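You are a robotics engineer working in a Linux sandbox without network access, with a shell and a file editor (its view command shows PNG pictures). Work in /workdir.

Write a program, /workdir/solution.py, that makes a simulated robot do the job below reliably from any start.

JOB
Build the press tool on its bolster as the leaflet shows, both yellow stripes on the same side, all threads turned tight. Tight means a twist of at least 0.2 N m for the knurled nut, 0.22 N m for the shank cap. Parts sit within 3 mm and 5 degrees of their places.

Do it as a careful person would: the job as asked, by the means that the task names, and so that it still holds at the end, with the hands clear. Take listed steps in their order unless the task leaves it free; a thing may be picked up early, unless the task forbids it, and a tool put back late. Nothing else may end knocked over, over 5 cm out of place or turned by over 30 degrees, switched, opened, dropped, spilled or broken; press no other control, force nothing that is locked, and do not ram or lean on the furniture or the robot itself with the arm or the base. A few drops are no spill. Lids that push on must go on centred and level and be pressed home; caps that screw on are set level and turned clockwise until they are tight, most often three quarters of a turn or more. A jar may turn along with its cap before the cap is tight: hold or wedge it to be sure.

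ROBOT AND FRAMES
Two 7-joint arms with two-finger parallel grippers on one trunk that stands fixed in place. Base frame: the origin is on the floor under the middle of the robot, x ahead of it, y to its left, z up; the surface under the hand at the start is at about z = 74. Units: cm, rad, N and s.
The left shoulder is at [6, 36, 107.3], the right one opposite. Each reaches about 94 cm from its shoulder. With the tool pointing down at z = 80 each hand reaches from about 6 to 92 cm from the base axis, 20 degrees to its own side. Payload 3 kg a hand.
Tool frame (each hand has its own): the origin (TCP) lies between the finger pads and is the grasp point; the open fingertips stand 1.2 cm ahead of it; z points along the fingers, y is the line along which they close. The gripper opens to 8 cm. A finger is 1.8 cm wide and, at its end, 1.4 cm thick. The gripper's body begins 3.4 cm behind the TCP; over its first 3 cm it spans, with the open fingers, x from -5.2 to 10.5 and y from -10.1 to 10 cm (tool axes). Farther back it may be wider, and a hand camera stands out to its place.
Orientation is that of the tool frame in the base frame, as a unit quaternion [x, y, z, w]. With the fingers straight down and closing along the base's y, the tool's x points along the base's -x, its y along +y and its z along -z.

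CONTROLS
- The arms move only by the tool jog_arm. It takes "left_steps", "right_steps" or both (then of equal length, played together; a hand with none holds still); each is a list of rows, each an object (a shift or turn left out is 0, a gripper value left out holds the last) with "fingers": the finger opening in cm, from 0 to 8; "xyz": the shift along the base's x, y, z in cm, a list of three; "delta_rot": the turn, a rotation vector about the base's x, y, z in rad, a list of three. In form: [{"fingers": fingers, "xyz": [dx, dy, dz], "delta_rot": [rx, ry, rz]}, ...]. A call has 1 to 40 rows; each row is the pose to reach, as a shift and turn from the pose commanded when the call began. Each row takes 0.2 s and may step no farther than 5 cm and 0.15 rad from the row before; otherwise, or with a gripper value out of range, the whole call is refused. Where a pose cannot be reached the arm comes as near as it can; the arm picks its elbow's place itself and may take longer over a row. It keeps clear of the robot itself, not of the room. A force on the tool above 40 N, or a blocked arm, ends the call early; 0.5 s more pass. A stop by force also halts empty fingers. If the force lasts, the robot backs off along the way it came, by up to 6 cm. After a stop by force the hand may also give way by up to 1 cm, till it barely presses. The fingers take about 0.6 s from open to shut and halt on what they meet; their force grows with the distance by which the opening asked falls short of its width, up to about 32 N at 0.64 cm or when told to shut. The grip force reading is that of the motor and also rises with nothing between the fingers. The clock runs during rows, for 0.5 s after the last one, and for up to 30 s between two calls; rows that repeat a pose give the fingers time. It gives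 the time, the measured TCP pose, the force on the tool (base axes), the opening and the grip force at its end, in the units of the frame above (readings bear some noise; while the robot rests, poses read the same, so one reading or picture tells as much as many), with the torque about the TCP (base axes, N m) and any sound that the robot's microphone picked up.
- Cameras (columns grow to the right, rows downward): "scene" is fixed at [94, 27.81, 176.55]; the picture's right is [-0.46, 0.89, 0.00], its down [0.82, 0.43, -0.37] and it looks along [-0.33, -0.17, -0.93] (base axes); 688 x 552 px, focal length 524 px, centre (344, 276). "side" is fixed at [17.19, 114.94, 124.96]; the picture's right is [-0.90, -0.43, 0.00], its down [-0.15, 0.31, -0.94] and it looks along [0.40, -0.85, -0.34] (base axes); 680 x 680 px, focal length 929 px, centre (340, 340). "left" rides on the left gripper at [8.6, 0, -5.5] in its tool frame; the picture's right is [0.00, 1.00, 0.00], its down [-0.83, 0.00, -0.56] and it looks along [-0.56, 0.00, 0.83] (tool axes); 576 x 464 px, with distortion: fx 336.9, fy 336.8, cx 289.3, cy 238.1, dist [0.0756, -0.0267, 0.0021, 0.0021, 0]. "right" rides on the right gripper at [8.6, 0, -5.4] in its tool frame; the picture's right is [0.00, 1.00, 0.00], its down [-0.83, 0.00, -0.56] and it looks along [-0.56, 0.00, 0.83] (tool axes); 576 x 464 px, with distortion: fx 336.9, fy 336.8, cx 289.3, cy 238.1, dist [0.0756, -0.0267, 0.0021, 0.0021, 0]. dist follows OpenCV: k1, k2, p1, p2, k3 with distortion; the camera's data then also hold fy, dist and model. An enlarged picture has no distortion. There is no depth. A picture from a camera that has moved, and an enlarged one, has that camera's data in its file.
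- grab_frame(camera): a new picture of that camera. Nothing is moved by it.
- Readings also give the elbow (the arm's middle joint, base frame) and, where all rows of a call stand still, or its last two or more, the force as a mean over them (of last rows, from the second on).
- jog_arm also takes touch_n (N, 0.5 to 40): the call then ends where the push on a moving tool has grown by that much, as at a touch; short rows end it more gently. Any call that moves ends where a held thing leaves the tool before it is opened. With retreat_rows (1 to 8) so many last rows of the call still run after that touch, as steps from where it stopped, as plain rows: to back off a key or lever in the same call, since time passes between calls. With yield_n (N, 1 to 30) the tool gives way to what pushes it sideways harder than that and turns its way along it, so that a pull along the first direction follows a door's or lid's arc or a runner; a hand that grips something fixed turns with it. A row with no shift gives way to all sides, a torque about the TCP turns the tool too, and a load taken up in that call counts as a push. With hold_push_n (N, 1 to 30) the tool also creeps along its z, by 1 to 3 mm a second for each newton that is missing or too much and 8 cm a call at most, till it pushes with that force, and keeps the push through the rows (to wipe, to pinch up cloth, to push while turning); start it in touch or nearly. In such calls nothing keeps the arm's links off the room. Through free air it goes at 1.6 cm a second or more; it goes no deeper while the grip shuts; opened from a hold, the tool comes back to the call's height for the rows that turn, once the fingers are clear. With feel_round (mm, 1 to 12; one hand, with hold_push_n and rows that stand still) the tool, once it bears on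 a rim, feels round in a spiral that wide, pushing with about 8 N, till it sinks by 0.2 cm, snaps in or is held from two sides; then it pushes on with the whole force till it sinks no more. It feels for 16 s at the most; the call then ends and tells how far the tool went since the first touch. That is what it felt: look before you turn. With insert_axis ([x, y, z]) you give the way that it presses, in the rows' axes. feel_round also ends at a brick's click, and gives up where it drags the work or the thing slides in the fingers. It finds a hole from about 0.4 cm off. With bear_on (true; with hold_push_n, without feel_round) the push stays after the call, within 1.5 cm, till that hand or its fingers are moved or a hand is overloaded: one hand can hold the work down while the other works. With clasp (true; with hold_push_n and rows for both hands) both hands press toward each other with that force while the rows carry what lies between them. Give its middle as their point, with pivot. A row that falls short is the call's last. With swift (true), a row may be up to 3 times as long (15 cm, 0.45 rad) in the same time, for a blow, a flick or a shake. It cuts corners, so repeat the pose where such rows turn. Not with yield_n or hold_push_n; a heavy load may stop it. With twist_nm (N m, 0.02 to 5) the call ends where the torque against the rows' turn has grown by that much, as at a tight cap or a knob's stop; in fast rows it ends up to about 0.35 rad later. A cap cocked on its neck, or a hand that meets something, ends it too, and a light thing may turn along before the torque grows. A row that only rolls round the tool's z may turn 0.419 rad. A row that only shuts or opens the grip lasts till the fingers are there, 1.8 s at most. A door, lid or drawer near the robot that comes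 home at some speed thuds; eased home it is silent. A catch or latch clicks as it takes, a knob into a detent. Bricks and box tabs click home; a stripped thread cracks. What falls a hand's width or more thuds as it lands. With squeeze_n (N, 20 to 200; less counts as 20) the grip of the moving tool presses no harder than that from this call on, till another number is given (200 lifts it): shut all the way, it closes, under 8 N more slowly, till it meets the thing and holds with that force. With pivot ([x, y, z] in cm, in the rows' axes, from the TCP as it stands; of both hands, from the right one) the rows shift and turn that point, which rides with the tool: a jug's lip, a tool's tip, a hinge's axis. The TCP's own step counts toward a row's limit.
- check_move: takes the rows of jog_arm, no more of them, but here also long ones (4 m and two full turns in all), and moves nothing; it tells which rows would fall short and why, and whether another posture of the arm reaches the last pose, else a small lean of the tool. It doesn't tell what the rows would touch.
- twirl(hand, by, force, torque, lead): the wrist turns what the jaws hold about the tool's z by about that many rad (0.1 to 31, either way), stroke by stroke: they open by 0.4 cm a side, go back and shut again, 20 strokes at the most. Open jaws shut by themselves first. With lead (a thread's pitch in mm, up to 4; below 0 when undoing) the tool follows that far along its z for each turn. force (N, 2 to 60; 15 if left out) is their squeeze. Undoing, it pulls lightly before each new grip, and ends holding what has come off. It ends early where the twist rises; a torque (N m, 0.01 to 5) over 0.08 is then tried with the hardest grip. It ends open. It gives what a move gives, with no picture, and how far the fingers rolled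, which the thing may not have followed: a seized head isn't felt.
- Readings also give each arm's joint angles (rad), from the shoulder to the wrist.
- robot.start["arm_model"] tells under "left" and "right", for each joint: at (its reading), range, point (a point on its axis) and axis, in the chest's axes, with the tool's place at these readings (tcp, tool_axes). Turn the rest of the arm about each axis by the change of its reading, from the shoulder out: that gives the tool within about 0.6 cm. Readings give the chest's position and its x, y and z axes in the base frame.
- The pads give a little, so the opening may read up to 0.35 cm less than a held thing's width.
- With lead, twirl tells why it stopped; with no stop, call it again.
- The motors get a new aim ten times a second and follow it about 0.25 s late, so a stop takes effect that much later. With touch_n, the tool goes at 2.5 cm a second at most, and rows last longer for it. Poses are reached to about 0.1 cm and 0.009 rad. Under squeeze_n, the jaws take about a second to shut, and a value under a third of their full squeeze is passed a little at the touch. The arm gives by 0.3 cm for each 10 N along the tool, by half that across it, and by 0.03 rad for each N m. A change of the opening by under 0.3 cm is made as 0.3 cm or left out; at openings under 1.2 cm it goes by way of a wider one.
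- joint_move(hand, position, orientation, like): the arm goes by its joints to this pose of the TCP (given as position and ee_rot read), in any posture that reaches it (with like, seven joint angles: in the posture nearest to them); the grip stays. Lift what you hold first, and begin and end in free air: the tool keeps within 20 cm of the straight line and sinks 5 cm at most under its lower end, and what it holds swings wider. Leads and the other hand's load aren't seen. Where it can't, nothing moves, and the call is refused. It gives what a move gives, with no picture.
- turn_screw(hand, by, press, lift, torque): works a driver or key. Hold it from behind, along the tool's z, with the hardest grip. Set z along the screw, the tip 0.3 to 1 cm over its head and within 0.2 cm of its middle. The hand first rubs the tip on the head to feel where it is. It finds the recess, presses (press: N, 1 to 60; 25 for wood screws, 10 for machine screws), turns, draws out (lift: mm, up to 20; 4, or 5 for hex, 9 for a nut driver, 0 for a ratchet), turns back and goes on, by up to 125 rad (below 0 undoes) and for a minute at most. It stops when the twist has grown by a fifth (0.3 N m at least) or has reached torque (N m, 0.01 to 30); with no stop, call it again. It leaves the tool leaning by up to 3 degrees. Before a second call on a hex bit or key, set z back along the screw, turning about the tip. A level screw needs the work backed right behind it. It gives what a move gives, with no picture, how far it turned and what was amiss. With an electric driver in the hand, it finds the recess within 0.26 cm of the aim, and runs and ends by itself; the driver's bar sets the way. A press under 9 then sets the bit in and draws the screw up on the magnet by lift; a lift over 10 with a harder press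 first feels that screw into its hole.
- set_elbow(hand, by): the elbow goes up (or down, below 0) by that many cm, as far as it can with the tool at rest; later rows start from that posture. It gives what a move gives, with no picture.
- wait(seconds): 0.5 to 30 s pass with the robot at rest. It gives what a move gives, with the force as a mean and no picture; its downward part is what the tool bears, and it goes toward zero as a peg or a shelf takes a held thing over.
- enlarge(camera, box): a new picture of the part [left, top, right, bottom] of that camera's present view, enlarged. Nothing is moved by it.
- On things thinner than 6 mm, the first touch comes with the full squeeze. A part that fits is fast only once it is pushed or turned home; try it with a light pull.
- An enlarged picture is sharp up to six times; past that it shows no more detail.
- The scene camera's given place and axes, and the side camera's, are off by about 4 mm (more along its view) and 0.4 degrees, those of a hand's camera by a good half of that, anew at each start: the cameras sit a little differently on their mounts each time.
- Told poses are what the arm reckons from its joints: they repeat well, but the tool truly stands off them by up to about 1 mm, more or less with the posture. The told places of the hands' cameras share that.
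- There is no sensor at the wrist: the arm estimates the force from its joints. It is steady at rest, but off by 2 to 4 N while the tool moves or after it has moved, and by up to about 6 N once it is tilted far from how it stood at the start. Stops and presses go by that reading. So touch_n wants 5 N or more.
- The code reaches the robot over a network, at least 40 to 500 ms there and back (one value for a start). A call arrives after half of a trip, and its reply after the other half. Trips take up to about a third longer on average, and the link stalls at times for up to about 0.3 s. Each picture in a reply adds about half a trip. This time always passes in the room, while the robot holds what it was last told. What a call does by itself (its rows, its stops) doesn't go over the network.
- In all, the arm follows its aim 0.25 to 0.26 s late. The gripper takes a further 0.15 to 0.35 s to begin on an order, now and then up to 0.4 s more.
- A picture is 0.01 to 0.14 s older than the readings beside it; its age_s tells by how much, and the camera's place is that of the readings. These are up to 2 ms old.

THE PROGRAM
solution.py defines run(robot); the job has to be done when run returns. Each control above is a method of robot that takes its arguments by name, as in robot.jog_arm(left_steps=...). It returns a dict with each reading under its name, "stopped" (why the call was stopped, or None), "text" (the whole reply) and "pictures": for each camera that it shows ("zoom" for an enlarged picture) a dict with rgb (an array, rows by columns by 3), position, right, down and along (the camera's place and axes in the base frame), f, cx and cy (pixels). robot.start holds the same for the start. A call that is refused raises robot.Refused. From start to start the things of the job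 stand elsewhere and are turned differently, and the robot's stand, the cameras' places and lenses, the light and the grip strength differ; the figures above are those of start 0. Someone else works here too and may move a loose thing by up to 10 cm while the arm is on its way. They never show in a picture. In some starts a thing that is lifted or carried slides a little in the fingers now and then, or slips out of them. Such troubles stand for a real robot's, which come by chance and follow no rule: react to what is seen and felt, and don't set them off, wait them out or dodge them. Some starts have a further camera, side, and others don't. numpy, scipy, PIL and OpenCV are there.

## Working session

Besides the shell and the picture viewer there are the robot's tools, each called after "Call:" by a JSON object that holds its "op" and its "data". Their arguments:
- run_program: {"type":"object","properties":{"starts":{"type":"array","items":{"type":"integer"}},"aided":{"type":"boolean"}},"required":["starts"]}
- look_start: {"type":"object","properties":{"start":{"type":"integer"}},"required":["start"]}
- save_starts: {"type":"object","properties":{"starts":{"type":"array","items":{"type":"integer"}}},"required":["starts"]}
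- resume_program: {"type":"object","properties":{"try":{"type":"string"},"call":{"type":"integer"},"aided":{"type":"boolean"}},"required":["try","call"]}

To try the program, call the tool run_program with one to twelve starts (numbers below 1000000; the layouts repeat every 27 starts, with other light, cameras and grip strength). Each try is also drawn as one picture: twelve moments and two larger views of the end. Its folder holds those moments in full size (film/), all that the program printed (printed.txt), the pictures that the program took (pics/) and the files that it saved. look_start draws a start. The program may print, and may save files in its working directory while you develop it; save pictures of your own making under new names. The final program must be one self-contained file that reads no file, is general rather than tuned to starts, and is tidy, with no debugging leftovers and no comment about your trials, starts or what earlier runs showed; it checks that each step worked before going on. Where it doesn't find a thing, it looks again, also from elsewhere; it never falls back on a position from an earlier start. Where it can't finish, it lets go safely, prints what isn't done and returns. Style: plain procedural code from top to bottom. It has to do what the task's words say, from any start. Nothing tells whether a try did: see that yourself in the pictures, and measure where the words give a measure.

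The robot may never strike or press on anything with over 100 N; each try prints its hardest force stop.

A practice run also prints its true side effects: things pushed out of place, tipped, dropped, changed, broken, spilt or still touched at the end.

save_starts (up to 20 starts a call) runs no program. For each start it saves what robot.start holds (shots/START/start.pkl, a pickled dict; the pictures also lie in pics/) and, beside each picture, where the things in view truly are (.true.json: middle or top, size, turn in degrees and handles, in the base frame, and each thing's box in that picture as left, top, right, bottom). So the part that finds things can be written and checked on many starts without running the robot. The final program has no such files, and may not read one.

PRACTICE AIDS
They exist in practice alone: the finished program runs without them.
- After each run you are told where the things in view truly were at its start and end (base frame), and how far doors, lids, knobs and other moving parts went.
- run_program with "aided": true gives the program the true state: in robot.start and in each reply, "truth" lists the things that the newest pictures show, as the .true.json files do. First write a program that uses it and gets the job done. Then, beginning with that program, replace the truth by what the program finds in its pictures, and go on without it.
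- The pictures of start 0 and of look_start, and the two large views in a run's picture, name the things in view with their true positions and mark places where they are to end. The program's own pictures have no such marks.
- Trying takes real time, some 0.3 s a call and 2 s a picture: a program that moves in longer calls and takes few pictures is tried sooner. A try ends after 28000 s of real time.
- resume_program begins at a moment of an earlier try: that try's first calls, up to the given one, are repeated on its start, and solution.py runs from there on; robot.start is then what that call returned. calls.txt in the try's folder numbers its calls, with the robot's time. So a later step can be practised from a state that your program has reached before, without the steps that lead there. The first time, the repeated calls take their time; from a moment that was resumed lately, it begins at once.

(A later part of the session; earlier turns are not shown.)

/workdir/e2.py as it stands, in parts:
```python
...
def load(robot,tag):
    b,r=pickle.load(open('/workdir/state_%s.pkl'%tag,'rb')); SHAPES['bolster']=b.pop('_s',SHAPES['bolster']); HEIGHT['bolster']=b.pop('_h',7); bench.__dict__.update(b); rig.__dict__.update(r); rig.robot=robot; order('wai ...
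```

```bash
cd /workdir && cat src/7_handle.py src/8_job.py
```

```text
# ---------------------------------------------------------------- moving about and measuring

TOUCH = 7.0


def at_height(pose, z):
    return raised(pose, z - pose[2, 3])


def others_than(thing):
    return [other for other in bench.things if other is not thing]


def safe_height():
    """A height at which the tool, with what it holds, clears all that stands on the bench."""
    hanging = norm(rig.load.held[:3, 3]) + 0.5 if rig.load else TIP
    return max([bench.height + 12.2] + [thing.pose[2, 3] + HEIGHT[thing.kind] for thing in bench.things]) + hanging + 2.5


def fly(hand, goal, fingers=None):
    """Goes up, across and down to the goal."""
    here, safe = tool_pose(hand), safe_height()
    if here[2, 3] < safe - 0.5:
        go(hand, at_height(here, safe), stride=2.0)
    go(hand, at_height(goal, max(safe, goal[2, 3])), fingers=fingers)
    if goal[2, 3] < safe:
        go(hand, goal, stride=2.0)


def park(hand):
    rest = hand_pose((36, 62 * SIDE_OF[hand], 102), 0.7 * SIDE_OF[hand])
    if miss(hand, rest) > 2:
        fly(hand, rest)


def use(hand):
    """Gets the other hand out of the way."""
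    park(HANDS[hand == "left"])
    bench.hand = hand


def hiding(hand, view, things):
    """The shapes, with their poses, that may hide something from a hand's camera."""
    half = reading(hand, "gripper_width") / 2
    shapes = [([slab(1.9, 1.5, 0.01, -0.7, TIP + 0.05, 0, 0, side * (half + 0.72)),
                slab(2.2, 2.2, 0.01, -3.4, -0.6, 0, 0, side * (half + 1.75))], view.tool) for side in SIDES]
    return shapes + [(SHAPES[thing.kind], thing.pose) for thing in things if norm(thing.pose[:2, 3] - view.tool[:2, 3]) < 25]


def look_at(hand, kind, pose, margin):
    return look(hand, carry(pose, (0, 0, HEIGHT[kind] / 2)), min(9, max(RADIUS[kind], 0.4 * HEIGHT[kind])) + margin)


def sight(hand, thing, doubt, also=()):
    """Measures where a standing thing is. also holds further shapes, with their poses, that may hide it."""
    view = look_at(hand, thing.kind, thing.pose, min(doubt, 1.5) + 0.3)
    others = hiding(hand, view, others_than(thing)) + list(also)
    pose, support = fit_standing(thing.kind, thing.pose, [view], doubt, min(0.15, doubt / 8), others, z_slack=0.03)
    note("sight", thing.kind, pose, thing.pose, support, view)  #D
    check(support > 0.4, f"the {thing.kind} is not where it was")
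    thing.pose = level(*pose[:3, 3], yaw_of(pose))


def sight_load():
    """Measures how the held part lies in the fingers, where it may have slid or turned."""
    hand, kind, held = rig.load.hand, rig.load.kind, rig.load.held
    view = look_at(hand, kind, tool_pose(hand) @ held, 0.9)
    shape, fingers, step = SHAPES[kind], hiding(hand, view, []), 0.05
    edges = visible_edges(shape, view.tool @ held, view, fingers)
    lever = max(RADIUS[kind], norm(held[:3, 3]))
    tries = [(view.tool @ frame(rotation=turn((0, pitch, 0))) @ held, edges) for pitch in span(0.25, 1.5 * step / lever)]
    across, up = view.tool[:3, 1], (view.tool @ held)[:3, 2]
    axes = frame(view.tool[:3, 3], Rotation.from_matrix(np.c_[np.cross(across, up), across, up]).as_matrix())
    fits = []
    for sideways in (0.0, 0.8):
        pose = search(view, tries, grid(span(sideways, step), [0], span(1.2, step)) @ axes[:3, :3].T, step)[0][1]
        for reach in (0.1, 0.06):
            edges = visible_edges(shape, pose, view, fingers)
            pose, support = settle([(view, edges)], pose, axes, [sideways + 1e-4, 0.03, 0.2, 0.01, 0.05, 0.01], reach)
        note("held", kind, pose, view.tool @ held, support, view, edges)  #D
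        fits.append((support - 0.15 * sideways, pose))
    support, pose = max(fits, key=lambda fit: fit[0])
    check(support > 0.3, f"the {kind} is not seen in the fingers")
    rig.load.held = inv(view.tool) @ pose


def height_over(hand, kind, at):
    """Measures how far over its place on the bolster a part stands; infinite if it isn't seen there."""
    sight(hand, bench.bolster, 0.4, [(SHAPES[kind], bench.bolster.pose @ level(*at))])
    seat = bench.bolster.pose @ level(*at)
    view = look_at(hand, kind, seat, 1.0)
    others = hiding(hand, view, bench.things)
    tries = [raised(seat, z) for z in np.arange(0, ENTRY[kind] + 0.6, 0.5)]
    tries = [(pose, visible_edges(SHAPES[kind], pose, view, others)) for pose in tries]
    pose = search(view, tries, grid([0], [0], span(0.25, 0.05)), 0.1)[0][1]
    edges = visible_edges(SHAPES[kind], pose, view, others)
    pose, support = settle([(view, edges)], pose, frame(pose[:3, 3]), [0.003, 0.003, 0.3, 0.003, 0.003, 0.003], 0.12)
    note("seated", kind, pose, seat, support, view, edges)  #D
    return pose[2, 3] - seat[2, 3] if support > 0.35 else np.inf


# ---------------------------------------------------------------- handling the parts

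# How far over its place a part first meets what it goes on or into.
ENTRY = {"dowel": 1.6, "die plate": 4.6, "large button": 1.4, "small button": 1.4, "guide": 3.2, "stripper": 2.4,
         "nut": 1.4, "pillar": 3.0, "spring": 8.4, "punch plate": 3.4, "thick punch": 6.8, "thin punch": 6.8, "cap": 2.1}
# How far over its place it has found all its pins and holes.
CAUGHT = {"dowel": 1.25, "die plate": 1.0, "large button": 1.1, "small button": 1.1, "guide": 1.0, "stripper": 0.55,
          "nut": 1.1, "pillar": 2.4, "spring": 3.0, "punch plate": 1.0, "thick punch": 0.66, "thin punch": 0.66, "cap": 0.85}
# How much of its height ends up in a hole, where the fingertips can't follow.
SUNK = {"large button": 1.4, "small button": 1.4, "thick punch": 6.8, "thin punch": 6.8}
PUSH_FITS = {"dowel", "large button", "small button"}
PITCH = {"nut": 0.125, "cap": 0.2}
SEATED = 0.18


def push_down(hand, z, force, idle):
    """Presses the tool down to the height z with at most that force, giving way to what pushes it sideways,
    and eases off again. idle is the force that it reads in free air. Gives the height that it got to."""
    height = tool_pose(hand)[2, 3]
    for _ in range(60):
        sunk, height = height - tool_pose(hand)[2, 3], tool_pose(hand)[2, 3]
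        felt = reading(hand, "contact_force") - idle
        log("   push", tool_pose(hand)[:3, 3], felt, "short %.2f" % (height - z))  #D
        if height < z + 0.03 or felt[2] > force:
            break
        step = 0.4 if felt[2] < 3 and sunk > 0.1 and height > z + 0.5 else 0.1 + force / 250
        if jog(hand, [{"xyz": [0.008 * felt[0], 0.008 * felt[1], -step]}]):
            return height
    if felt[2] > 5:
        jog(hand, [{"xyz": [0, 0, 0.025 * felt[2]]}])
    return height


def line_up(hand, goal, points):
    """Corrects the tool until the given points of its frame are over where the goal has them."""
    for _ in range(4):
        go(hand, goal, stride=1.0)
        error = carry(tool_pose(hand), points) - carry(goal, points)
        log("   line up", error[:, :2].ravel())  #D
        if norm(error[:, :2], axis=1).max() < 0.055:
            break


def open_for(width):
    return min(8.0, width + 2 * PLAY)


def take(thing, plan):
    """Picks a thing up, for a carry like the planned one."""
    hand, kind = plan.hand, thing.kind
    use(hand)
    fly(hand, at_height(plan.take, safe_height()), fingers=8)
    sight(hand, thing, 1.6)
    plan = plan_carry(kind, thing.pose, plan.goal, others_than(thing), [hand])
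    check(plan, f"the {kind} lies out of this hand's reach")
    log("== take", kind, hand, "tilt %.0f cost %.1f" % (np.degrees(norm(lean_and_yaw(hand, plan.take)[0])), plan.cost))  #D
    grip = inv(thing.pose) @ plan.take
    go(hand, at_height(plan.take, tool_pose(hand)[2, 3]), fingers=open_for(plan.width))
    go(hand, at_height(plan.take, thing.pose[2, 3] + HEIGHT[kind] + TIP + 1.3), touch_n=TOUCH)
    sight(hand, thing, 0.4)
    go(hand, thing.pose @ grip, stride=0.5, touch_n=TOUCH)
    held = inv(tool_pose(hand)) @ thing.pose
    set_fingers(hand, 0)
    rep(hand, "gripped %s %.2f" % (kind, miss(hand, thing.pose @ grip)))  #D
    check(abs(reading(hand, "gripper_width") - plan.width) < 0.4, f"the fingers missed the {kind}")
    held = shifted(held, (0, -carry(held, (0, 0, grip[2, 3]))[1], 0))
    rig.load = SimpleNamespace(kind=kind, held=held, home=thing.pose, **vars(plan))
    bench.things = others_than(thing)
    go(hand, raised(tool_pose(hand), 3.5), stride=0.6)


def tool_for(goal, like):
    """The tool pose that brings the held part to the goal; a round part leaves the tool turned like the given pose."""
    if rig.load.kind in ROUND:
        goal = goal @ level(0, 0, 0, yaw_of(inv(goal) @ like @ rig.load.held))
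    return goal @ inv(rig.load.held)


def lower(goal, like, entry, force):
    """Lowers the held part from over its entry to the goal. Gives how far over the goal it stays."""
    hand, kind, held = rig.load.hand, rig.load.kind, rig.load.held
    tool = tool_for(goal, like)
    reach = 0 if kind in ROUND else 0.7 * RADIUS[kind]
    line_up(hand, raised(tool, entry + 0.5), carry(held, [(side * reach, 0, 0) for side in SIDES]))
    idle = reading(hand, "contact_force")
    tips = carry(inv(held), [(side * PAD_HALF, 0, TIP) for side in SIDES])[:, 2].min()
    lowest = raised(tool, max(0, SUNK.get(kind, 0) + 0.08 - tips) if entry > 2 or force > 12 else 0)
    move(hand, lowest, stride=0.5, touch_n=TOUCH)
    rep(hand, "down")  #D
    return push_down(hand, lowest[2, 3], force, idle) - tool[2, 3]


def let_go():
    hand = rig.load.hand
    set_fingers(hand, open_for(rig.load.width))
    rise = HEIGHT[rig.load.kind] - norm(rig.load.held[:3, 3]) + TIP + 2.5
    rig.load = None
    go(hand, raised(tool_pose(hand), max(rise, 4)), stride=1.0)


def set_down(goal, like):
    """Sets the held part down on the table, or back in the rack."""
    hand, kind = rig.load.hand, rig.load.kind
    entry = 2.0 if goal[2, 3] > bench.height + 0.4 else 0.3
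    fly(hand, raised(tool_for(goal, like), entry + 2))
    sight_load()
    lower(goal, like, entry, 5)
    bench.things.append(SimpleNamespace(kind=kind, pose=goal))
    let_go()


def put_on(at):
    """Puts the held part on the bolster as far as the fingers can take it. Gives how far it stays over its place."""
    hand, kind, like = rig.load.hand, rig.load.kind, rig.load.put
    for attempt, offset in enumerate(((0, 0), (0, 0), (0.12, 0), (-0.12, 0), (0, 0.12), (0, -0.12))):
        hover = raised(tool_for(bench.bolster.pose @ level(*at), like), ENTRY[kind] + 2)
        if kind == "punch plate":  # It would hide the bolster.
            fly(hand, min((raised(hover @ frame((0, 6.5 * side, 0)), 1.5) for side in SIDES), key=lambda tool: strain(hand, tool)))
        elif attempt == 0:
            fly(hand, hover)
        sight(hand, bench.bolster, 0.8, [(SHAPES[kind], tool_pose(hand) @ rig.load.held)])
        sight_load()
        if kind == "punch plate":
            go(hand, raised(tool_for(bench.bolster.pose @ level(*at), like), ENTRY[kind] + 2))
        seat = bench.bolster.pose @ level(*at) @ level(*offset, 0)
        over = lower(seat, like, ENTRY[kind], 22 if kind in PUSH_FITS else 7 if kind in PITCH else 12)
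        log("   over the seat %.2f" % over)  #D
        if over < CAUGHT[kind]:
            let_go()
            return over
        go(hand, at_height(tool_pose(hand), tool_for(seat, like)[2, 3] + ENTRY[kind] + 2), stride=1.0)
    raise Trouble(f"the {kind} does not go on")


def press_home(kind, at, over):
    """Presses a part that stands so far over its place home with the shut fingertips."""
    hand, tool = plan_press(kind, bench.bolster.pose @ level(*at), bench.things)
    if hand != bench.hand or miss(hand, tool) > 10:
        use(hand)
        fly(hand, raised(tool, over + 3), fingers=0)
    go(hand, raised(tool, over + 3), fingers=0)
    touch = inv(bench.bolster.pose) @ tool
    sight(hand, bench.bolster, 0.6, [(SHAPES[kind], bench.bolster.pose @ level(*at))])
    tool = bench.bolster.pose @ touch
    line_up(hand, raised(tool, over + 0.6), [(0, 0, TIP)])
    idle = reading(hand, "contact_force")
    move(hand, tool, stride=0.5, touch_n=TOUCH)
    push_down(hand, tool[2, 3] - 0.3, 30, idle)
    go(hand, raised(tool, 3.5), stride=1.0)
    set_fingers(hand, 6)
    return hand


def spin(hand, angle, fingers, sink, **options):
    """Sets the fingers, then turns the tool clockwise about the upright through its TCP while it sinks."""
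    upright = tool_pose(hand)[2, 2] < -0.999
    shares = np.linspace(0, 1, int(np.ceil(abs(angle) / (0.35 if upright else 0.12))) + 1)[1:]
    rows = [{"fingers": float(fingers)}] + [{"xyz": [0, 0, -sink * share], "delta_rot": [0, 0, -angle * share]} for share in shares]
    before = tool_pose(hand)
    stopped = jog(hand, rows, swift=bool(upright), **options)
    rep(hand, "spin %.2f of %.2f" % (-turn_between(before, tool_pose(hand))[2], angle))  #D
    return stopped, -turn_between(before, tool_pose(hand))[2]


def tighten(kind, at, over):
    """Runs a threaded part down stroke by stroke, and turns it on till the hardest grip slides over it."""
    hand, tool, stroke = plan_strokes(kind, bench.bolster.pose @ level(*at), bench.things)
    log("== tighten", kind, hand, "tilt %.0f stroke %.1f" % (np.degrees(norm(lean_and_yaw(hand, tool)[0])), stroke))  #D
    opening, grip = open_for(GRIPS[kind][1][0]), inv(bench.bolster.pose) @ tool
    if hand != bench.hand or miss(hand, tool) > 10:
        use(hand)
        fly(hand, raised(tool, over + 3.5), fingers=opening)
    go(hand, raised(tool, over + 3.5), fingers=opening)
    sight(hand, bench.bolster, 0.6, [(SHAPES[kind], bench.bolster.pose @ level(*at))])
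    tool = bench.bolster.pose @ grip
    line_up(hand, raised(tool, over + 3), [(0, 0, 0)])
    go(hand, raised(tool, over), stride=0.5, touch_n=TOUCH)
    left, stalls = over / PITCH[kind] * 2 * np.pi, 0
    while stalls < 2:
        check(left > -25, f"the {kind} does not get tight")
        sink = PITCH[kind] * stroke / (2 * np.pi) * (left > 0)
        stopped, turned = spin(hand, stroke, 0, sink + 0.08, twist_nm=0.28)
        left -= turned
        stalls = stalls + 1 if stopped and turned < 0.8 else 0
        if stopped:
            set_fingers(hand, opening)
            go(hand, raised(tool, max(0, left) * PITCH[kind] / (2 * np.pi)))
            if stalls == 1:
                spin(hand, min(stroke, 1.2), 0, 0)
                spin(hand, -min(stroke, 1.2), opening, 0)
        else:
            spin(hand, -stroke, opening, -0.08)
    go(hand, raised(tool, over + 3.5), stride=1.0)
    return hand


# ---------------------------------------------------------------- the job

def fetch(kind, at):
    """Picks up a part for this place. One that can't go there in one carry is first set down elsewhere,
    and so is what stands in its way."""
    for _ in range(4):
        parts = [thing for thing in bench.things if thing.kind == kind]
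        check(parts, f"no {kind} is to be seen")
        seat = bench.bolster.pose @ level(*at)
        goal = raised(seat, 0.8 * (kind in SUNK))
        plans = [(plan_carry(kind, part.pose, goal, others_than(part)), part) for part in parts]
        plan, part = min(plans, key=lambda pair: pair[0].cost if pair[0] else np.inf)
        if plan:
            return take(part, plan)
        thing, plan = plan_detour(parts, goal)
        take(thing, plan)
        set_down(rig.load.goal, rig.load.put)
    raise Trouble(f"the {kind} can't be brought to its place")


def plan_detour(parts, goal):
    """A thing to set down elsewhere, with the plan for it: one of the parts, or what blocks it."""
    for count in range(4):
        for part in parts:
            near = sorted((thing for thing in others_than(part) if thing.kind in GRIPS),
                          key=lambda thing: norm(thing.pose[:2, 3] - part.pose[:2, 3]) - HEIGHT[thing.kind])[:count]
            rest = [thing for thing in others_than(part) if not any(thing is other for other in near)]
            plan = plan_stopover(part.kind, part.pose, goal, rest)
            if plan and not near:
                return part, plan
            if plan:
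                blocker = near[-1]
                seat = bench.bolster.pose @ level(*dict(STEPS)[blocker.kind])
                plan = plan_stopover(blocker.kind, blocker.pose, raised(seat, 6), others_than(blocker))
                if plan:
                    return blocker, plan
    raise Trouble(f"no hand can get at the {parts[0].kind}")


def seat(kind, at):
    """Sees to it that a part that was put on sits home, and is tight if it has a thread."""
    over = height_over(bench.hand, kind, at)
    for attempt in range(3):
        check(over < np.inf, f"the {kind} is not seen on the bolster")
        if over < SEATED and (attempt or kind not in PITCH):
            return
        hand = tighten(kind, at, over) if kind in PITCH else press_home(kind, at, over)
        over = height_over(hand, kind, at)
    check(over < SEATED, f"the {kind} stays {over:.1f} cm over its place")
```

```bash
cd /workdir && cat dbg.py dev.py build.py e2.py e3.py t_plan.py
```

```text
# ---- dev hooks
import time as _time
np.set_printoptions(precision=3,suppress=True,linewidth=200)
_N=[0]; _CALLS=[0]; _T0=_time.time()
def log(*a): print(*a,flush=True)
def rep(h,tag=''):
    r=rig.readings; log(tag,h[0],'t',r['t'],'p',r[h+'_position'],'F',r[h+'_contact_force'],'Tz',r[h+'_ft_torque'][2],'w',r[h+'_gripper_width'],r[h+'_grasp_force'],'|',' '.join(l for l in r['text'].split('\n') if not l.startswith(('left','right','chest','t:')))[:260].replace('; the commanded pose now lies on the row\'s line, as far along as the tool got','').replace('the force on the tool changed by as much as was asked','TOUCH'))
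def p6(T): return np.r_[T[:3,3],np.degrees(Rotation.from_matrix(T[:3,:3]).as_rotvec())].round(2)
def note(what,kind,pose,before,support,view,edges=None):
    _N[0]+=1; log('[%d] %s %s'%(_N[0],what,kind),np.r_[pose[:3,3],np.degrees(yaw_of(pose))].round(2),'d',np.r_[pose[:3,3]-before[:3,3],np.degrees(turn_between(before,pose))].round(2),'q %.2f'%support,'rt %.0f'%(_time.time()-_T0))
    im=view.rgb[:,:,::-1].copy()
    if edges is None: edges=visible_edges(SHAPES[kind],pose,view)
    if len(edges[0]):
        for u in project(view,carry(pose,edges[0])):
            if np.abs(u).max()<3000: cv2.circle(im,tuple(int(v) for v in u*16),16,(0,0,255),-1,cv2.LINE_AA,4)
    cv2.imwrite('n%03d.jpg'%_N[0],im)
    import pickle; d={k:v for k,v in view.__dict__.items() if k not in ('rgb','tones')}; d['jpg']=cv2.imencode('.jpg',view.rgb,[1,97,cv2.IMWRITE_JPEG_SAMPLING_FACTOR,cv2.IMWRITE_JPEG_SAMPLING_FACTOR_444])[1]
    pickle.dump(dict(what=what,kind=kind,pose=pose,before=before,q=support,view=d,things=[(t.kind,t.pose) for t in bench.things],shape=list(SHAPES['bolster']),load=rig.load,readings={k:v for k,v in rig.readings.items() if k not in('pictures','truth')}),open('n%03d.pkl'%_N[0],'wb'))
"""dev helpers (not part of the final program)"""
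from lib import *
import lib,pickle,os
np.set_printoptions(precision=3,suppress=True,linewidth=200)
NAME={'die set bolster':'bolster','guide pillar':'pillar','dowel pin':'dowel','strip guide':'guide','urethane spring':'spring','die plate':'die plate','stripper plate':'stripper','punch plate':'punch plate','small die button':'small button','large die button':'large button','thin punch':'thin punch','thick punch':'thick punch'}
def parse(things): return [(NAME.get(t['name'],t['name']),level(*t['centre'][:2],t['foot_top_z'][0],np.radians(t['yaw']))) for t in things]
def rep(h,tag=''):
    r=rig.readings; print(tag,'t',r['t'],'p',r[h+'_position'],'F',r[h+'_contact_force'],'T',r[h+'_ft_torque'],'w',r[h+'_gripper_width'],r[h+'_grasp_force'],'stop',r['stopped'],'|',' '.join(l for l in r['text'].split('\n') if not l.startswith(('left','right','chest','t:'))))
def p6(T): return np.r_[T[:3,3],np.degrees(Rotation.from_matrix(T[:3,:3]).as_rotvec())].round(3)
def draw(view,items,name=None):
    im=view.rgb[:,:,::-1].copy()
    for shape,T in items:
        P=visible_edges(shape,T,view,[o for o in items if o[1] is not T])[0]
        if len(P):
            for u in project(view,carry(T,P)): 
                if np.abs(u).max()<3000: cv2.circle(im,tuple(int(v) for v in u*16),16,(0,0,255),-1,cv2.LINE_AA,4)
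    if name: cv2.imwrite(name,im)
    return im
import json
def saved_truth(s):
    T={}
    for c in ('scene','left','right','side'):
        f=f'/workdir/shots/{s}/pics/000_{c}.true.json'
        if os.path.exists(f):
            for t in json.load(open(f))['things']: T[t['name'],tuple(t['centre'])]=t
    return parse(T.values())
def fake(s):
    class R: start=pickle.load(open(f'/workdir/shots/{s}/start.pkl','rb'))
    set_up(R); return R
def things_from(W):
    L=[SimpleNamespace(kind=k,pose=T,done=False) for k,T in W]
    p=[T for k,T in W if k=='thick punch'][0]
    L.append(SimpleNamespace(kind='rack',pose=p@level(-10,0,-.8),done=False)); return L
def load_view(run,n,hand):
    j=json.load(open(f'/workdir/runs/{run}/pics/{n:03d}_zoom.json')); j['rgb']=cv2.imread(f'/workdir/runs/{run}/pics/{n:03d}_zoom.png')[:,:,::-1].copy()
    v=as_view(j,rig.correction[hand]); v.tool=v.camera@inv(rig.mount[hand]@rig.correction[hand]); return v
def load_state(tag):
    b,r=pickle.load(open('/workdir/state_%s.pkl'%tag,'rb')); bench.__dict__.update(b); rig.__dict__.update(r)
def load_note(f):
    d=pickle.load(open(f,'rb')); v=d['view']; rgb=cv2.imdecode(v.pop('jpg'),1)
    v=SimpleNamespace(**v); v.rgb=rgb; v.tones=cv2.GaussianBlur(20*np.sqrt(rgb.astype(np.float32)+8),(0,0),.8); d['view']=v
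    return SimpleNamespace(**d)
NAME.update({'knurled nut':'nut','shank cap':'cap'})
import glob,sys,re
src=''.join(open(f).read() for f in sorted(glob.glob('/workdir/src/[0-9]*.py')))
dbg=open('/workdir/dbg.py').read()
i=src.rindex('\n\n# ------',0,src.index('def turn('))
open('/workdir/lib.py','w').write(src+'\n\n'+dbg)
if len(sys.argv)>1:
    if sys.argv[1]=='final': out=''.join(l for l in src.splitlines(True) if not l.rstrip().endswith('#D'))
    else: out=src+'\n\n'+dbg+''.join('\n\n'+open(f).read() for f in sys.argv[1:] if f!='debug')
    open('/workdir/solution.py','w').write(out)
NAME={'knurled nut':'nut','shank cap':'cap','die set bolster':'bolster','guide pillar':'pillar','dowel pin':'dowel','strip guide':'guide','urethane spring':'spring','die plate':'die plate','stripper plate':'stripper','punch plate':'punch plate','small die button':'small button','large die button':'large button','thin punch':'thin punch','thick punch':'thick punch'}
import pickle
def from_truth(things):
    bench.things=[SimpleNamespace(kind=NAME[t['name']],pose=level(*t['centre'][:2],t['foot_top_z'][0],np.radians(t['yaw'])),done=False) for t in things]
    p=[t.pose for t in bench.things if t.kind=='thick punch'][0]
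    bench.things.append(SimpleNamespace(kind='rack',pose=p@level(-10,0,-.8),done=False))
    bench.bolster=[t for t in bench.things if t.kind=='bolster'][0]; bench.bolster.done=True
def refresh():
    T=[(NAME[t['name']],level(*t['centre'][:2],t['foot_top_z'][0],np.radians(t['yaw']))) for t in order('grab_frame',camera='scene')['truth']]
    return T
def save(tag): 
    pickle.dump(({**bench.__dict__,'_s':SHAPES['bolster'],'_h':HEIGHT['bolster']},{k:v for k,v in rig.__dict__.items() if k!='robot'}),open('/workdir/state_%s.pkl'%tag,'wb')); log('SAVED',tag,'t',rig.readings['t'],'call',_CALLS[0])
def load(robot,tag):
    b,r=pickle.load(open('/workdir/state_%s.pkl'%tag,'rb')); SHAPES['bolster']=b.pop('_s',SHAPES['bolster']); HEIGHT['bolster']=b.pop('_h',7); bench.__dict__.update(b); rig.__dict__.update(r); rig.robot=robot; order('wait',seconds=.5)
def run(robot):
    set_up(robot)
    bench.things=[]
    for h in HANDS: park(h)
    r=order('grab_frame',camera='scene'); H,W=r['pictures']['scene']['rgb'].shape[:2]
    out=dict(start={k:v for k,v in robot.start.items() if k!='pictures'},lens=robot.start['pictures'],truth=r['truth'],full=r['pictures']['scene'],tiles={})
    for n in (2,6):
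        for i in range(n):
            for j in range(n):
                box=[round(W*j/n),round(H*i/n),round(W*(j+1)/n),round(H*(i+1)/n)]
                p=dict(order('enlarge',camera='scene',box=box)['pictures']['zoom']); p['box']=box
                p['jpg']=cv2.imencode('.jpg',p.pop('rgb'),[1,97,cv2.IMWRITE_JPEG_SAMPLING_FACTOR,cv2.IMWRITE_JPEG_SAMPLING_FACTOR_444])[1]; out['tiles'][n,i,j]=p
    out['hand']=[]
    for h in HANDS:
        for y in (40,12):
            fly(h,hand_pose((62,y*SIDE_OF[h],104),0,-.2),fingers=8)
            p=dict(order('enlarge',camera=h,box=[0,0,576,464])['pictures']['zoom']); out['hand'].append(p)
        park(h)
    pickle.dump(out,open('survey.pkl','wb'))
from dev import *
import time,sys,copy
S0=list(SHAPES['bolster'])
for s in map(int,sys.argv[1:]):
    SHAPES['bolster'][:]=S0; HEIGHT['bolster']=7
    fake(s); bench.things=things_from(saved_truth(s)); bench.bolster=[t for t in bench.things if t.kind=='bolster'][0]; out=[]; t0=time.time()
    tl=lambda h,T:int(round(np.degrees(np.arcsin(-T[2,0]))))
    for kind,at in STEPS:
        seat=bench.bolster.pose@level(*at); goal=raised(seat,.8*(kind in SUNK))
        try:
          for k in range(4):
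            parts=[t for t in bench.things if t.kind==kind]
            if not parts: break
            p,th=min([(plan_carry(kind,t.pose,goal,others_than(t)),t) for t in parts],key=lambda x:x[0].cost if x[0] else 1e9)
            if p:
                if p.cost>2: out.append('%s:%s%d(%.0f)'%(kind,p.hand[0],tl(p.hand,p.take),p.cost))
                bench.things=others_than(th); break
            th,p=plan_detour(parts,goal); out.append('DETOUR %s %s%d(%.0f)'%(th.kind,p.hand[0],tl(p.hand,p.take),p.cost)); th.pose=p.goal
          if kind in PITCH:
            h,T,st=plan_strokes(kind,seat,bench.things)
            if st<2.9 or tl(h,T): out.append('turn %s %s%d %.1f'%(kind,h[0],tl(h,T),st))
          if kind in PUSH_FITS:
            h,T=plan_press(kind,seat,bench.things)
            if tl(h,T): out.append('press %s %d'%(kind,tl(h,T)))
        except Trouble as e: out.append('FAIL '+str(e))
        build_on(kind,at)
    print(s,'%.0fs'%(time.time()-t0),', '.join(out),flush=True)
```

```bash
cd /workdir && cat solution.py | tail -50; ls runs | tail -20; ls runs/026_start54; ls shots
```

```text
def rep(h,tag=''):
    r=rig.readings; log(tag,h[0],'t',r['t'],'p',r[h+'_position'],'F',r[h+'_contact_force'],'Tz',r[h+'_ft_torque'][2],'w',r[h+'_gripper_width'],r[h+'_grasp_force'],'|',' '.join(l for l in r['text'].split('\n') if not l.startswith(('left','right','chest','t:')))[:260].replace('; the commanded pose now lies on the row\'s line, as far along as the tool got','').replace('the force on the tool changed by as much as was asked','TOUCH'))
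def p6(T): return np.r_[T[:3,3],np.degrees(Rotation.from_matrix(T[:3,:3]).as_rotvec())].round(2)
def note(what,kind,pose,before,support,view,edges=None):
    _N[0]+=1; log('[%d] %s %s'%(_N[0],what,kind),np.r_[pose[:3,3],np.degrees(yaw_of(pose))].round(2),'d',np.r_[pose[:3,3]-before[:3,3],np.degrees(turn_between(before,pose))].round(2),'q %.2f'%support,'rt %.0f'%(_time.time()-_T0))
    im=view.rgb[:,:,::-1].copy()
    if edges is None: edges=visible_edges(SHAPES[kind],pose,view)
    if len(edges[0]):
        for u in project(view,carry(pose,edges[0])):
            if np.abs(u).max()<3000: cv2.circle(im,tuple(int(v) for v in u*16),16,(0,0,255),-1,cv2.LINE_AA,4)
    cv2.imwrite('n%03d.jpg'%_N[0],im)
    import pickle; d={k:v for k,v in view.__dict__.items() if k not in ('rgb','tones')}; d['jpg']=cv2.imencode('.jpg',view.rgb,[1,97,cv2.IMWRITE_JPEG_SAMPLING_FACTOR,cv2.IMWRITE_JPEG_SAMPLING_FACTOR_444])[1]
    pickle.dump(dict(what=what,kind=kind,pose=pose,before=before,q=support,view=d,things=[(t.kind,t.pose) for t in bench.things],shape=list(SHAPES['bolster']),load=rig.load,readings={k:v for k,v in rig.readings.items() if k not in('pictures','truth')}),open('n%03d.pkl'%_N[0],'wb'))


NAME={'knurled nut':'nut','shank cap':'cap','die set bolster':'bolster','guide pillar':'pillar','dowel pin':'dowel','strip guide':'guide','urethane spring':'spring','die plate':'die plate','stripper plate':'stripper','punch plate':'punch plate','small die button':'small button','large die button':'large button','thin punch':'thin punch','thick punch':'thick punch'}
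import pickle
def from_truth(things):
    bench.things=[SimpleNamespace(kind=NAME[t['name']],pose=level(*t['centre'][:2],t['foot_top_z'][0],np.radians(t['yaw'])),done=False) for t in things]
    p=[t.pose for t in bench.things if t.kind=='thick punch'][0]
    bench.things.append(SimpleNamespace(kind='rack',pose=p@level(-10,0,-.8),done=False))
    bench.bolster=[t for t in bench.things if t.kind=='bolster'][0]; bench.bolster.done=True
def refresh():
    T=[(NAME[t['name']],level(*t['centre'][:2],t['foot_top_z'][0],np.radians(t['yaw']))) for t in order('grab_frame',camera='scene')['truth']]
    return T
def save(tag): 
    pickle.dump(({**bench.__dict__,'_s':SHAPES['bolster'],'_h':HEIGHT['bolster']},{k:v for k,v in rig.__dict__.items() if k!='robot'}),open('/workdir/state_%s.pkl'%tag,'wb')); log('SAVED',tag,'t',rig.readings['t'],'call',_CALLS[0])
def load(robot,tag):
    b,r=pickle.load(open('/workdir/state_%s.pkl'%tag,'rb')); SHAPES['bolster']=b.pop('_s',SHAPES['bolster']); HEIGHT['bolster']=b.pop('_h',7); bench.__dict__.update(b); rig.__dict__.update(r); rig.robot=robot; order('wait',seconds=.5)


def run(robot):
    set_up(robot)
    bench.things=[]
    for h in HANDS: park(h)
    r=order('grab_frame',camera='scene'); H,W=r['pictures']['scene']['rgb'].shape[:2]
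    out=dict(start={k:v for k,v in robot.start.items() if k!='pictures'},lens=robot.start['pictures'],truth=r['truth'],full=r['pictures']['scene'],tiles={})
    for n in (2,6):
        for i in range(n):
            for j in range(n):
                box=[round(W*j/n),round(H*i/n),round(W*(j+1)/n),round(H*(i+1)/n)]
                p=dict(order('enlarge',camera='scene',box=box)['pictures']['zoom']); p['box']=box
                p['jpg']=cv2.imencode('.jpg',p.pop('rgb'),[1,97,cv2.IMWRITE_JPEG_SAMPLING_FACTOR,cv2.IMWRITE_JPEG_SAMPLING_FACTOR_444])[1]; out['tiles'][n,i,j]=p
    out['hand']=[]
    for h in HANDS:
        for y in (40,12):
            fly(h,hand_pose((62,y*SIDE_OF[h],104),0,-.2),fingers=8)
            p=dict(order('enlarge',camera=h,box=[0,0,576,464])['pictures']['zoom']); out['hand'].append(p)
        park(h)
    pickle.dump(out,open('survey.pkl','wb'))
020_start3
020_start4
020_start6
021_start5
022_start5
023_start5
024_start5
025_start5
026_start28
026_start54
026_start57
026_start58
026_start60
026_start62
026_start63
026_start65
026_start68
026_start69
026_start70
026_start72
calls.txt
film
film.png
pics
printed.txt
solution.py
survey.pkl
0
1
10
11
12
13
14
15
16
17
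18
19
2
27
28
3
4
45
5
54
6
7
8
9
```

```bash
cd /workdir && cat > sv.py <<'E'
from dev import *
import glob
ST=[54,28,57,58,60,62,63,65,68,69,70,72]
def data(s): return pickle.load(open(f'/workdir/runs/026_start{s}/survey.pkl','rb'))
def tile(d,key):
    p=dict(d['tiles'][key]); p['rgb']=cv2.imdecode(p['jpg'],1); return p
def mosaic(d,n):
    H,W=d['full']['rgb'].shape[:2]; out=np.zeros((H*n,W*n,3),np.uint8)
    for i in range(n):
        for j in range(n):
            p=tile(d,(n,i,j)); b=p['box']
            out[b[1]*n:b[3]*n,b[0]*n:b[2]*n]=cv2.resize(p['rgb'],((b[2]-b[0])*n,(b[3]-b[1])*n),interpolation=cv2.INTER_LINEAR)
    return out
E
python3 -c "
from sv import *
for s in ST:
    d=data(s); f=d['full']; print(s,s%27,f['rgb'].shape,f['position'],np.round(f['along'],2),np.round(f['right'],2),round(f['f']),f.get('dist'),'side' in d['lens'], tile(d,(2,0,0))['rgb'].shape, tile(d,(6,0,0))['rgb'].shape)
d=data(69); cv2.imwrite('v/a.png',mosaic(d,2)[:,:,::-1])
print([ (t['name'],t['centre']) for t in d['truth']])
"

```

```text
54 0 (552, 688, 3) [ 35.86  34.73 188.14] [ 0.22 -0.26 -0.94] [-0.77 -0.64  0.  ] 585 None True (552, 688, 3) (552, 688, 3)
28 1 (552, 688, 3) [ 45.15 -14.34 181.18] [ 0.19  0.03 -0.98] [ 0.18 -0.98  0.  ] 601 None True (552, 688, 3) (552, 688, 3)
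57 3 (552, 688, 3) [ 52.52 -40.82 184.85] [ 0.13  0.23 -0.97] [ 0.87 -0.5   0.  ] 513 None True (552, 688, 3) (552, 688, 3)
58 4 (552, 688, 3) [ 65.31 -23.54 185.13] [-0.06  0.16 -0.99] [0.94 0.33 0.  ] 630 None True (552, 688, 3) (552, 688, 3)
60 6 (552, 688, 3) [ 24.95  10.73 177.07] [ 0.39  0.02 -0.92] [ 0.04 -1.    0.  ] 631 None True (552, 688, 3) (552, 688, 3)
62 8 (552, 688, 3) [ 29.9   26.17 191.32] [ 0.27 -0.28 -0.92] [-0.72 -0.69  0.  ] 734 None True (552, 688, 3) (552, 688, 3)
63 9 (552, 688, 3) [ 41.57  -6.27 183.14] [ 0.22  0.07 -0.97] [ 0.28 -0.96  0.  ] 594 None True (552, 688, 3) (552, 688, 3)
65 11 (552, 688, 3) [ 48.41 -25.76 182.3 ] [ 0.2   0.22 -0.95] [ 0.75 -0.66  0.  ] 626 None True (552, 688, 3) (552, 688, 3)
68 14 (552, 688, 3) [ 44.54  23.67 195.42] [ 0.16 -0.15 -0.98] [-0.67 -0.75  0.  ] 593 None True (552, 688, 3) (552, 688, 3)
69 15 (552, 688, 3) [ 43.66  -9.92 180.48] [ 0.23  0.24 -0.94] [ 0.73 -0.68  0.  ] 722 None True (552, 688, 3) (552, 688, 3)
70 16 (552, 688, 3) [ 29.85 -11.7  178.43] [ 0.31  0.13 -0.94] [ 0.38 -0.93  0.  ] 601 None True (552, 688, 3) (552, 688, 3)
72 18 (552, 688, 3) [ 51.07  35.47 174.46] [ 0.18 -0.33 -0.93] [-0.87 -0.49  0.  ] 508 None True (552, 688, 3) (552, 688, 3)
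[('die set bolster', [72.0, 18.5, 77.5]), ('guide pillar', [79.0, 47.3, 80.5]), ('dowel pin', [77.6, 38.6, 77.1]), ('strip guide', [86.1, 50.5, 74.4]), ('urethane spring', [68.1, 6.0, 76.5]), ('guide pillar', [78.3, 42.8, 80.5]), ('dowel pin', [77.0, 35.0, 77.1]), ('strip guide', [62.6, 31.4, 74.4]), ('urethane spring', [79.6, 6.7, 76.5]), ('die plate', [64.1, 60.8, 74.7]), ('stripper plate', [67.7, -0.8, 74.5]), ('punch plate', [79.1, -10.5, 75.4]), ('small die button', [53.2, 49.3, 74.7]), ('thin punch', [76.5, 31.5, 78.7]), ('large die button', [54.9, 43.4, 74.7]), ('thick punch', [75.8, 27.5, 78.7])]
```

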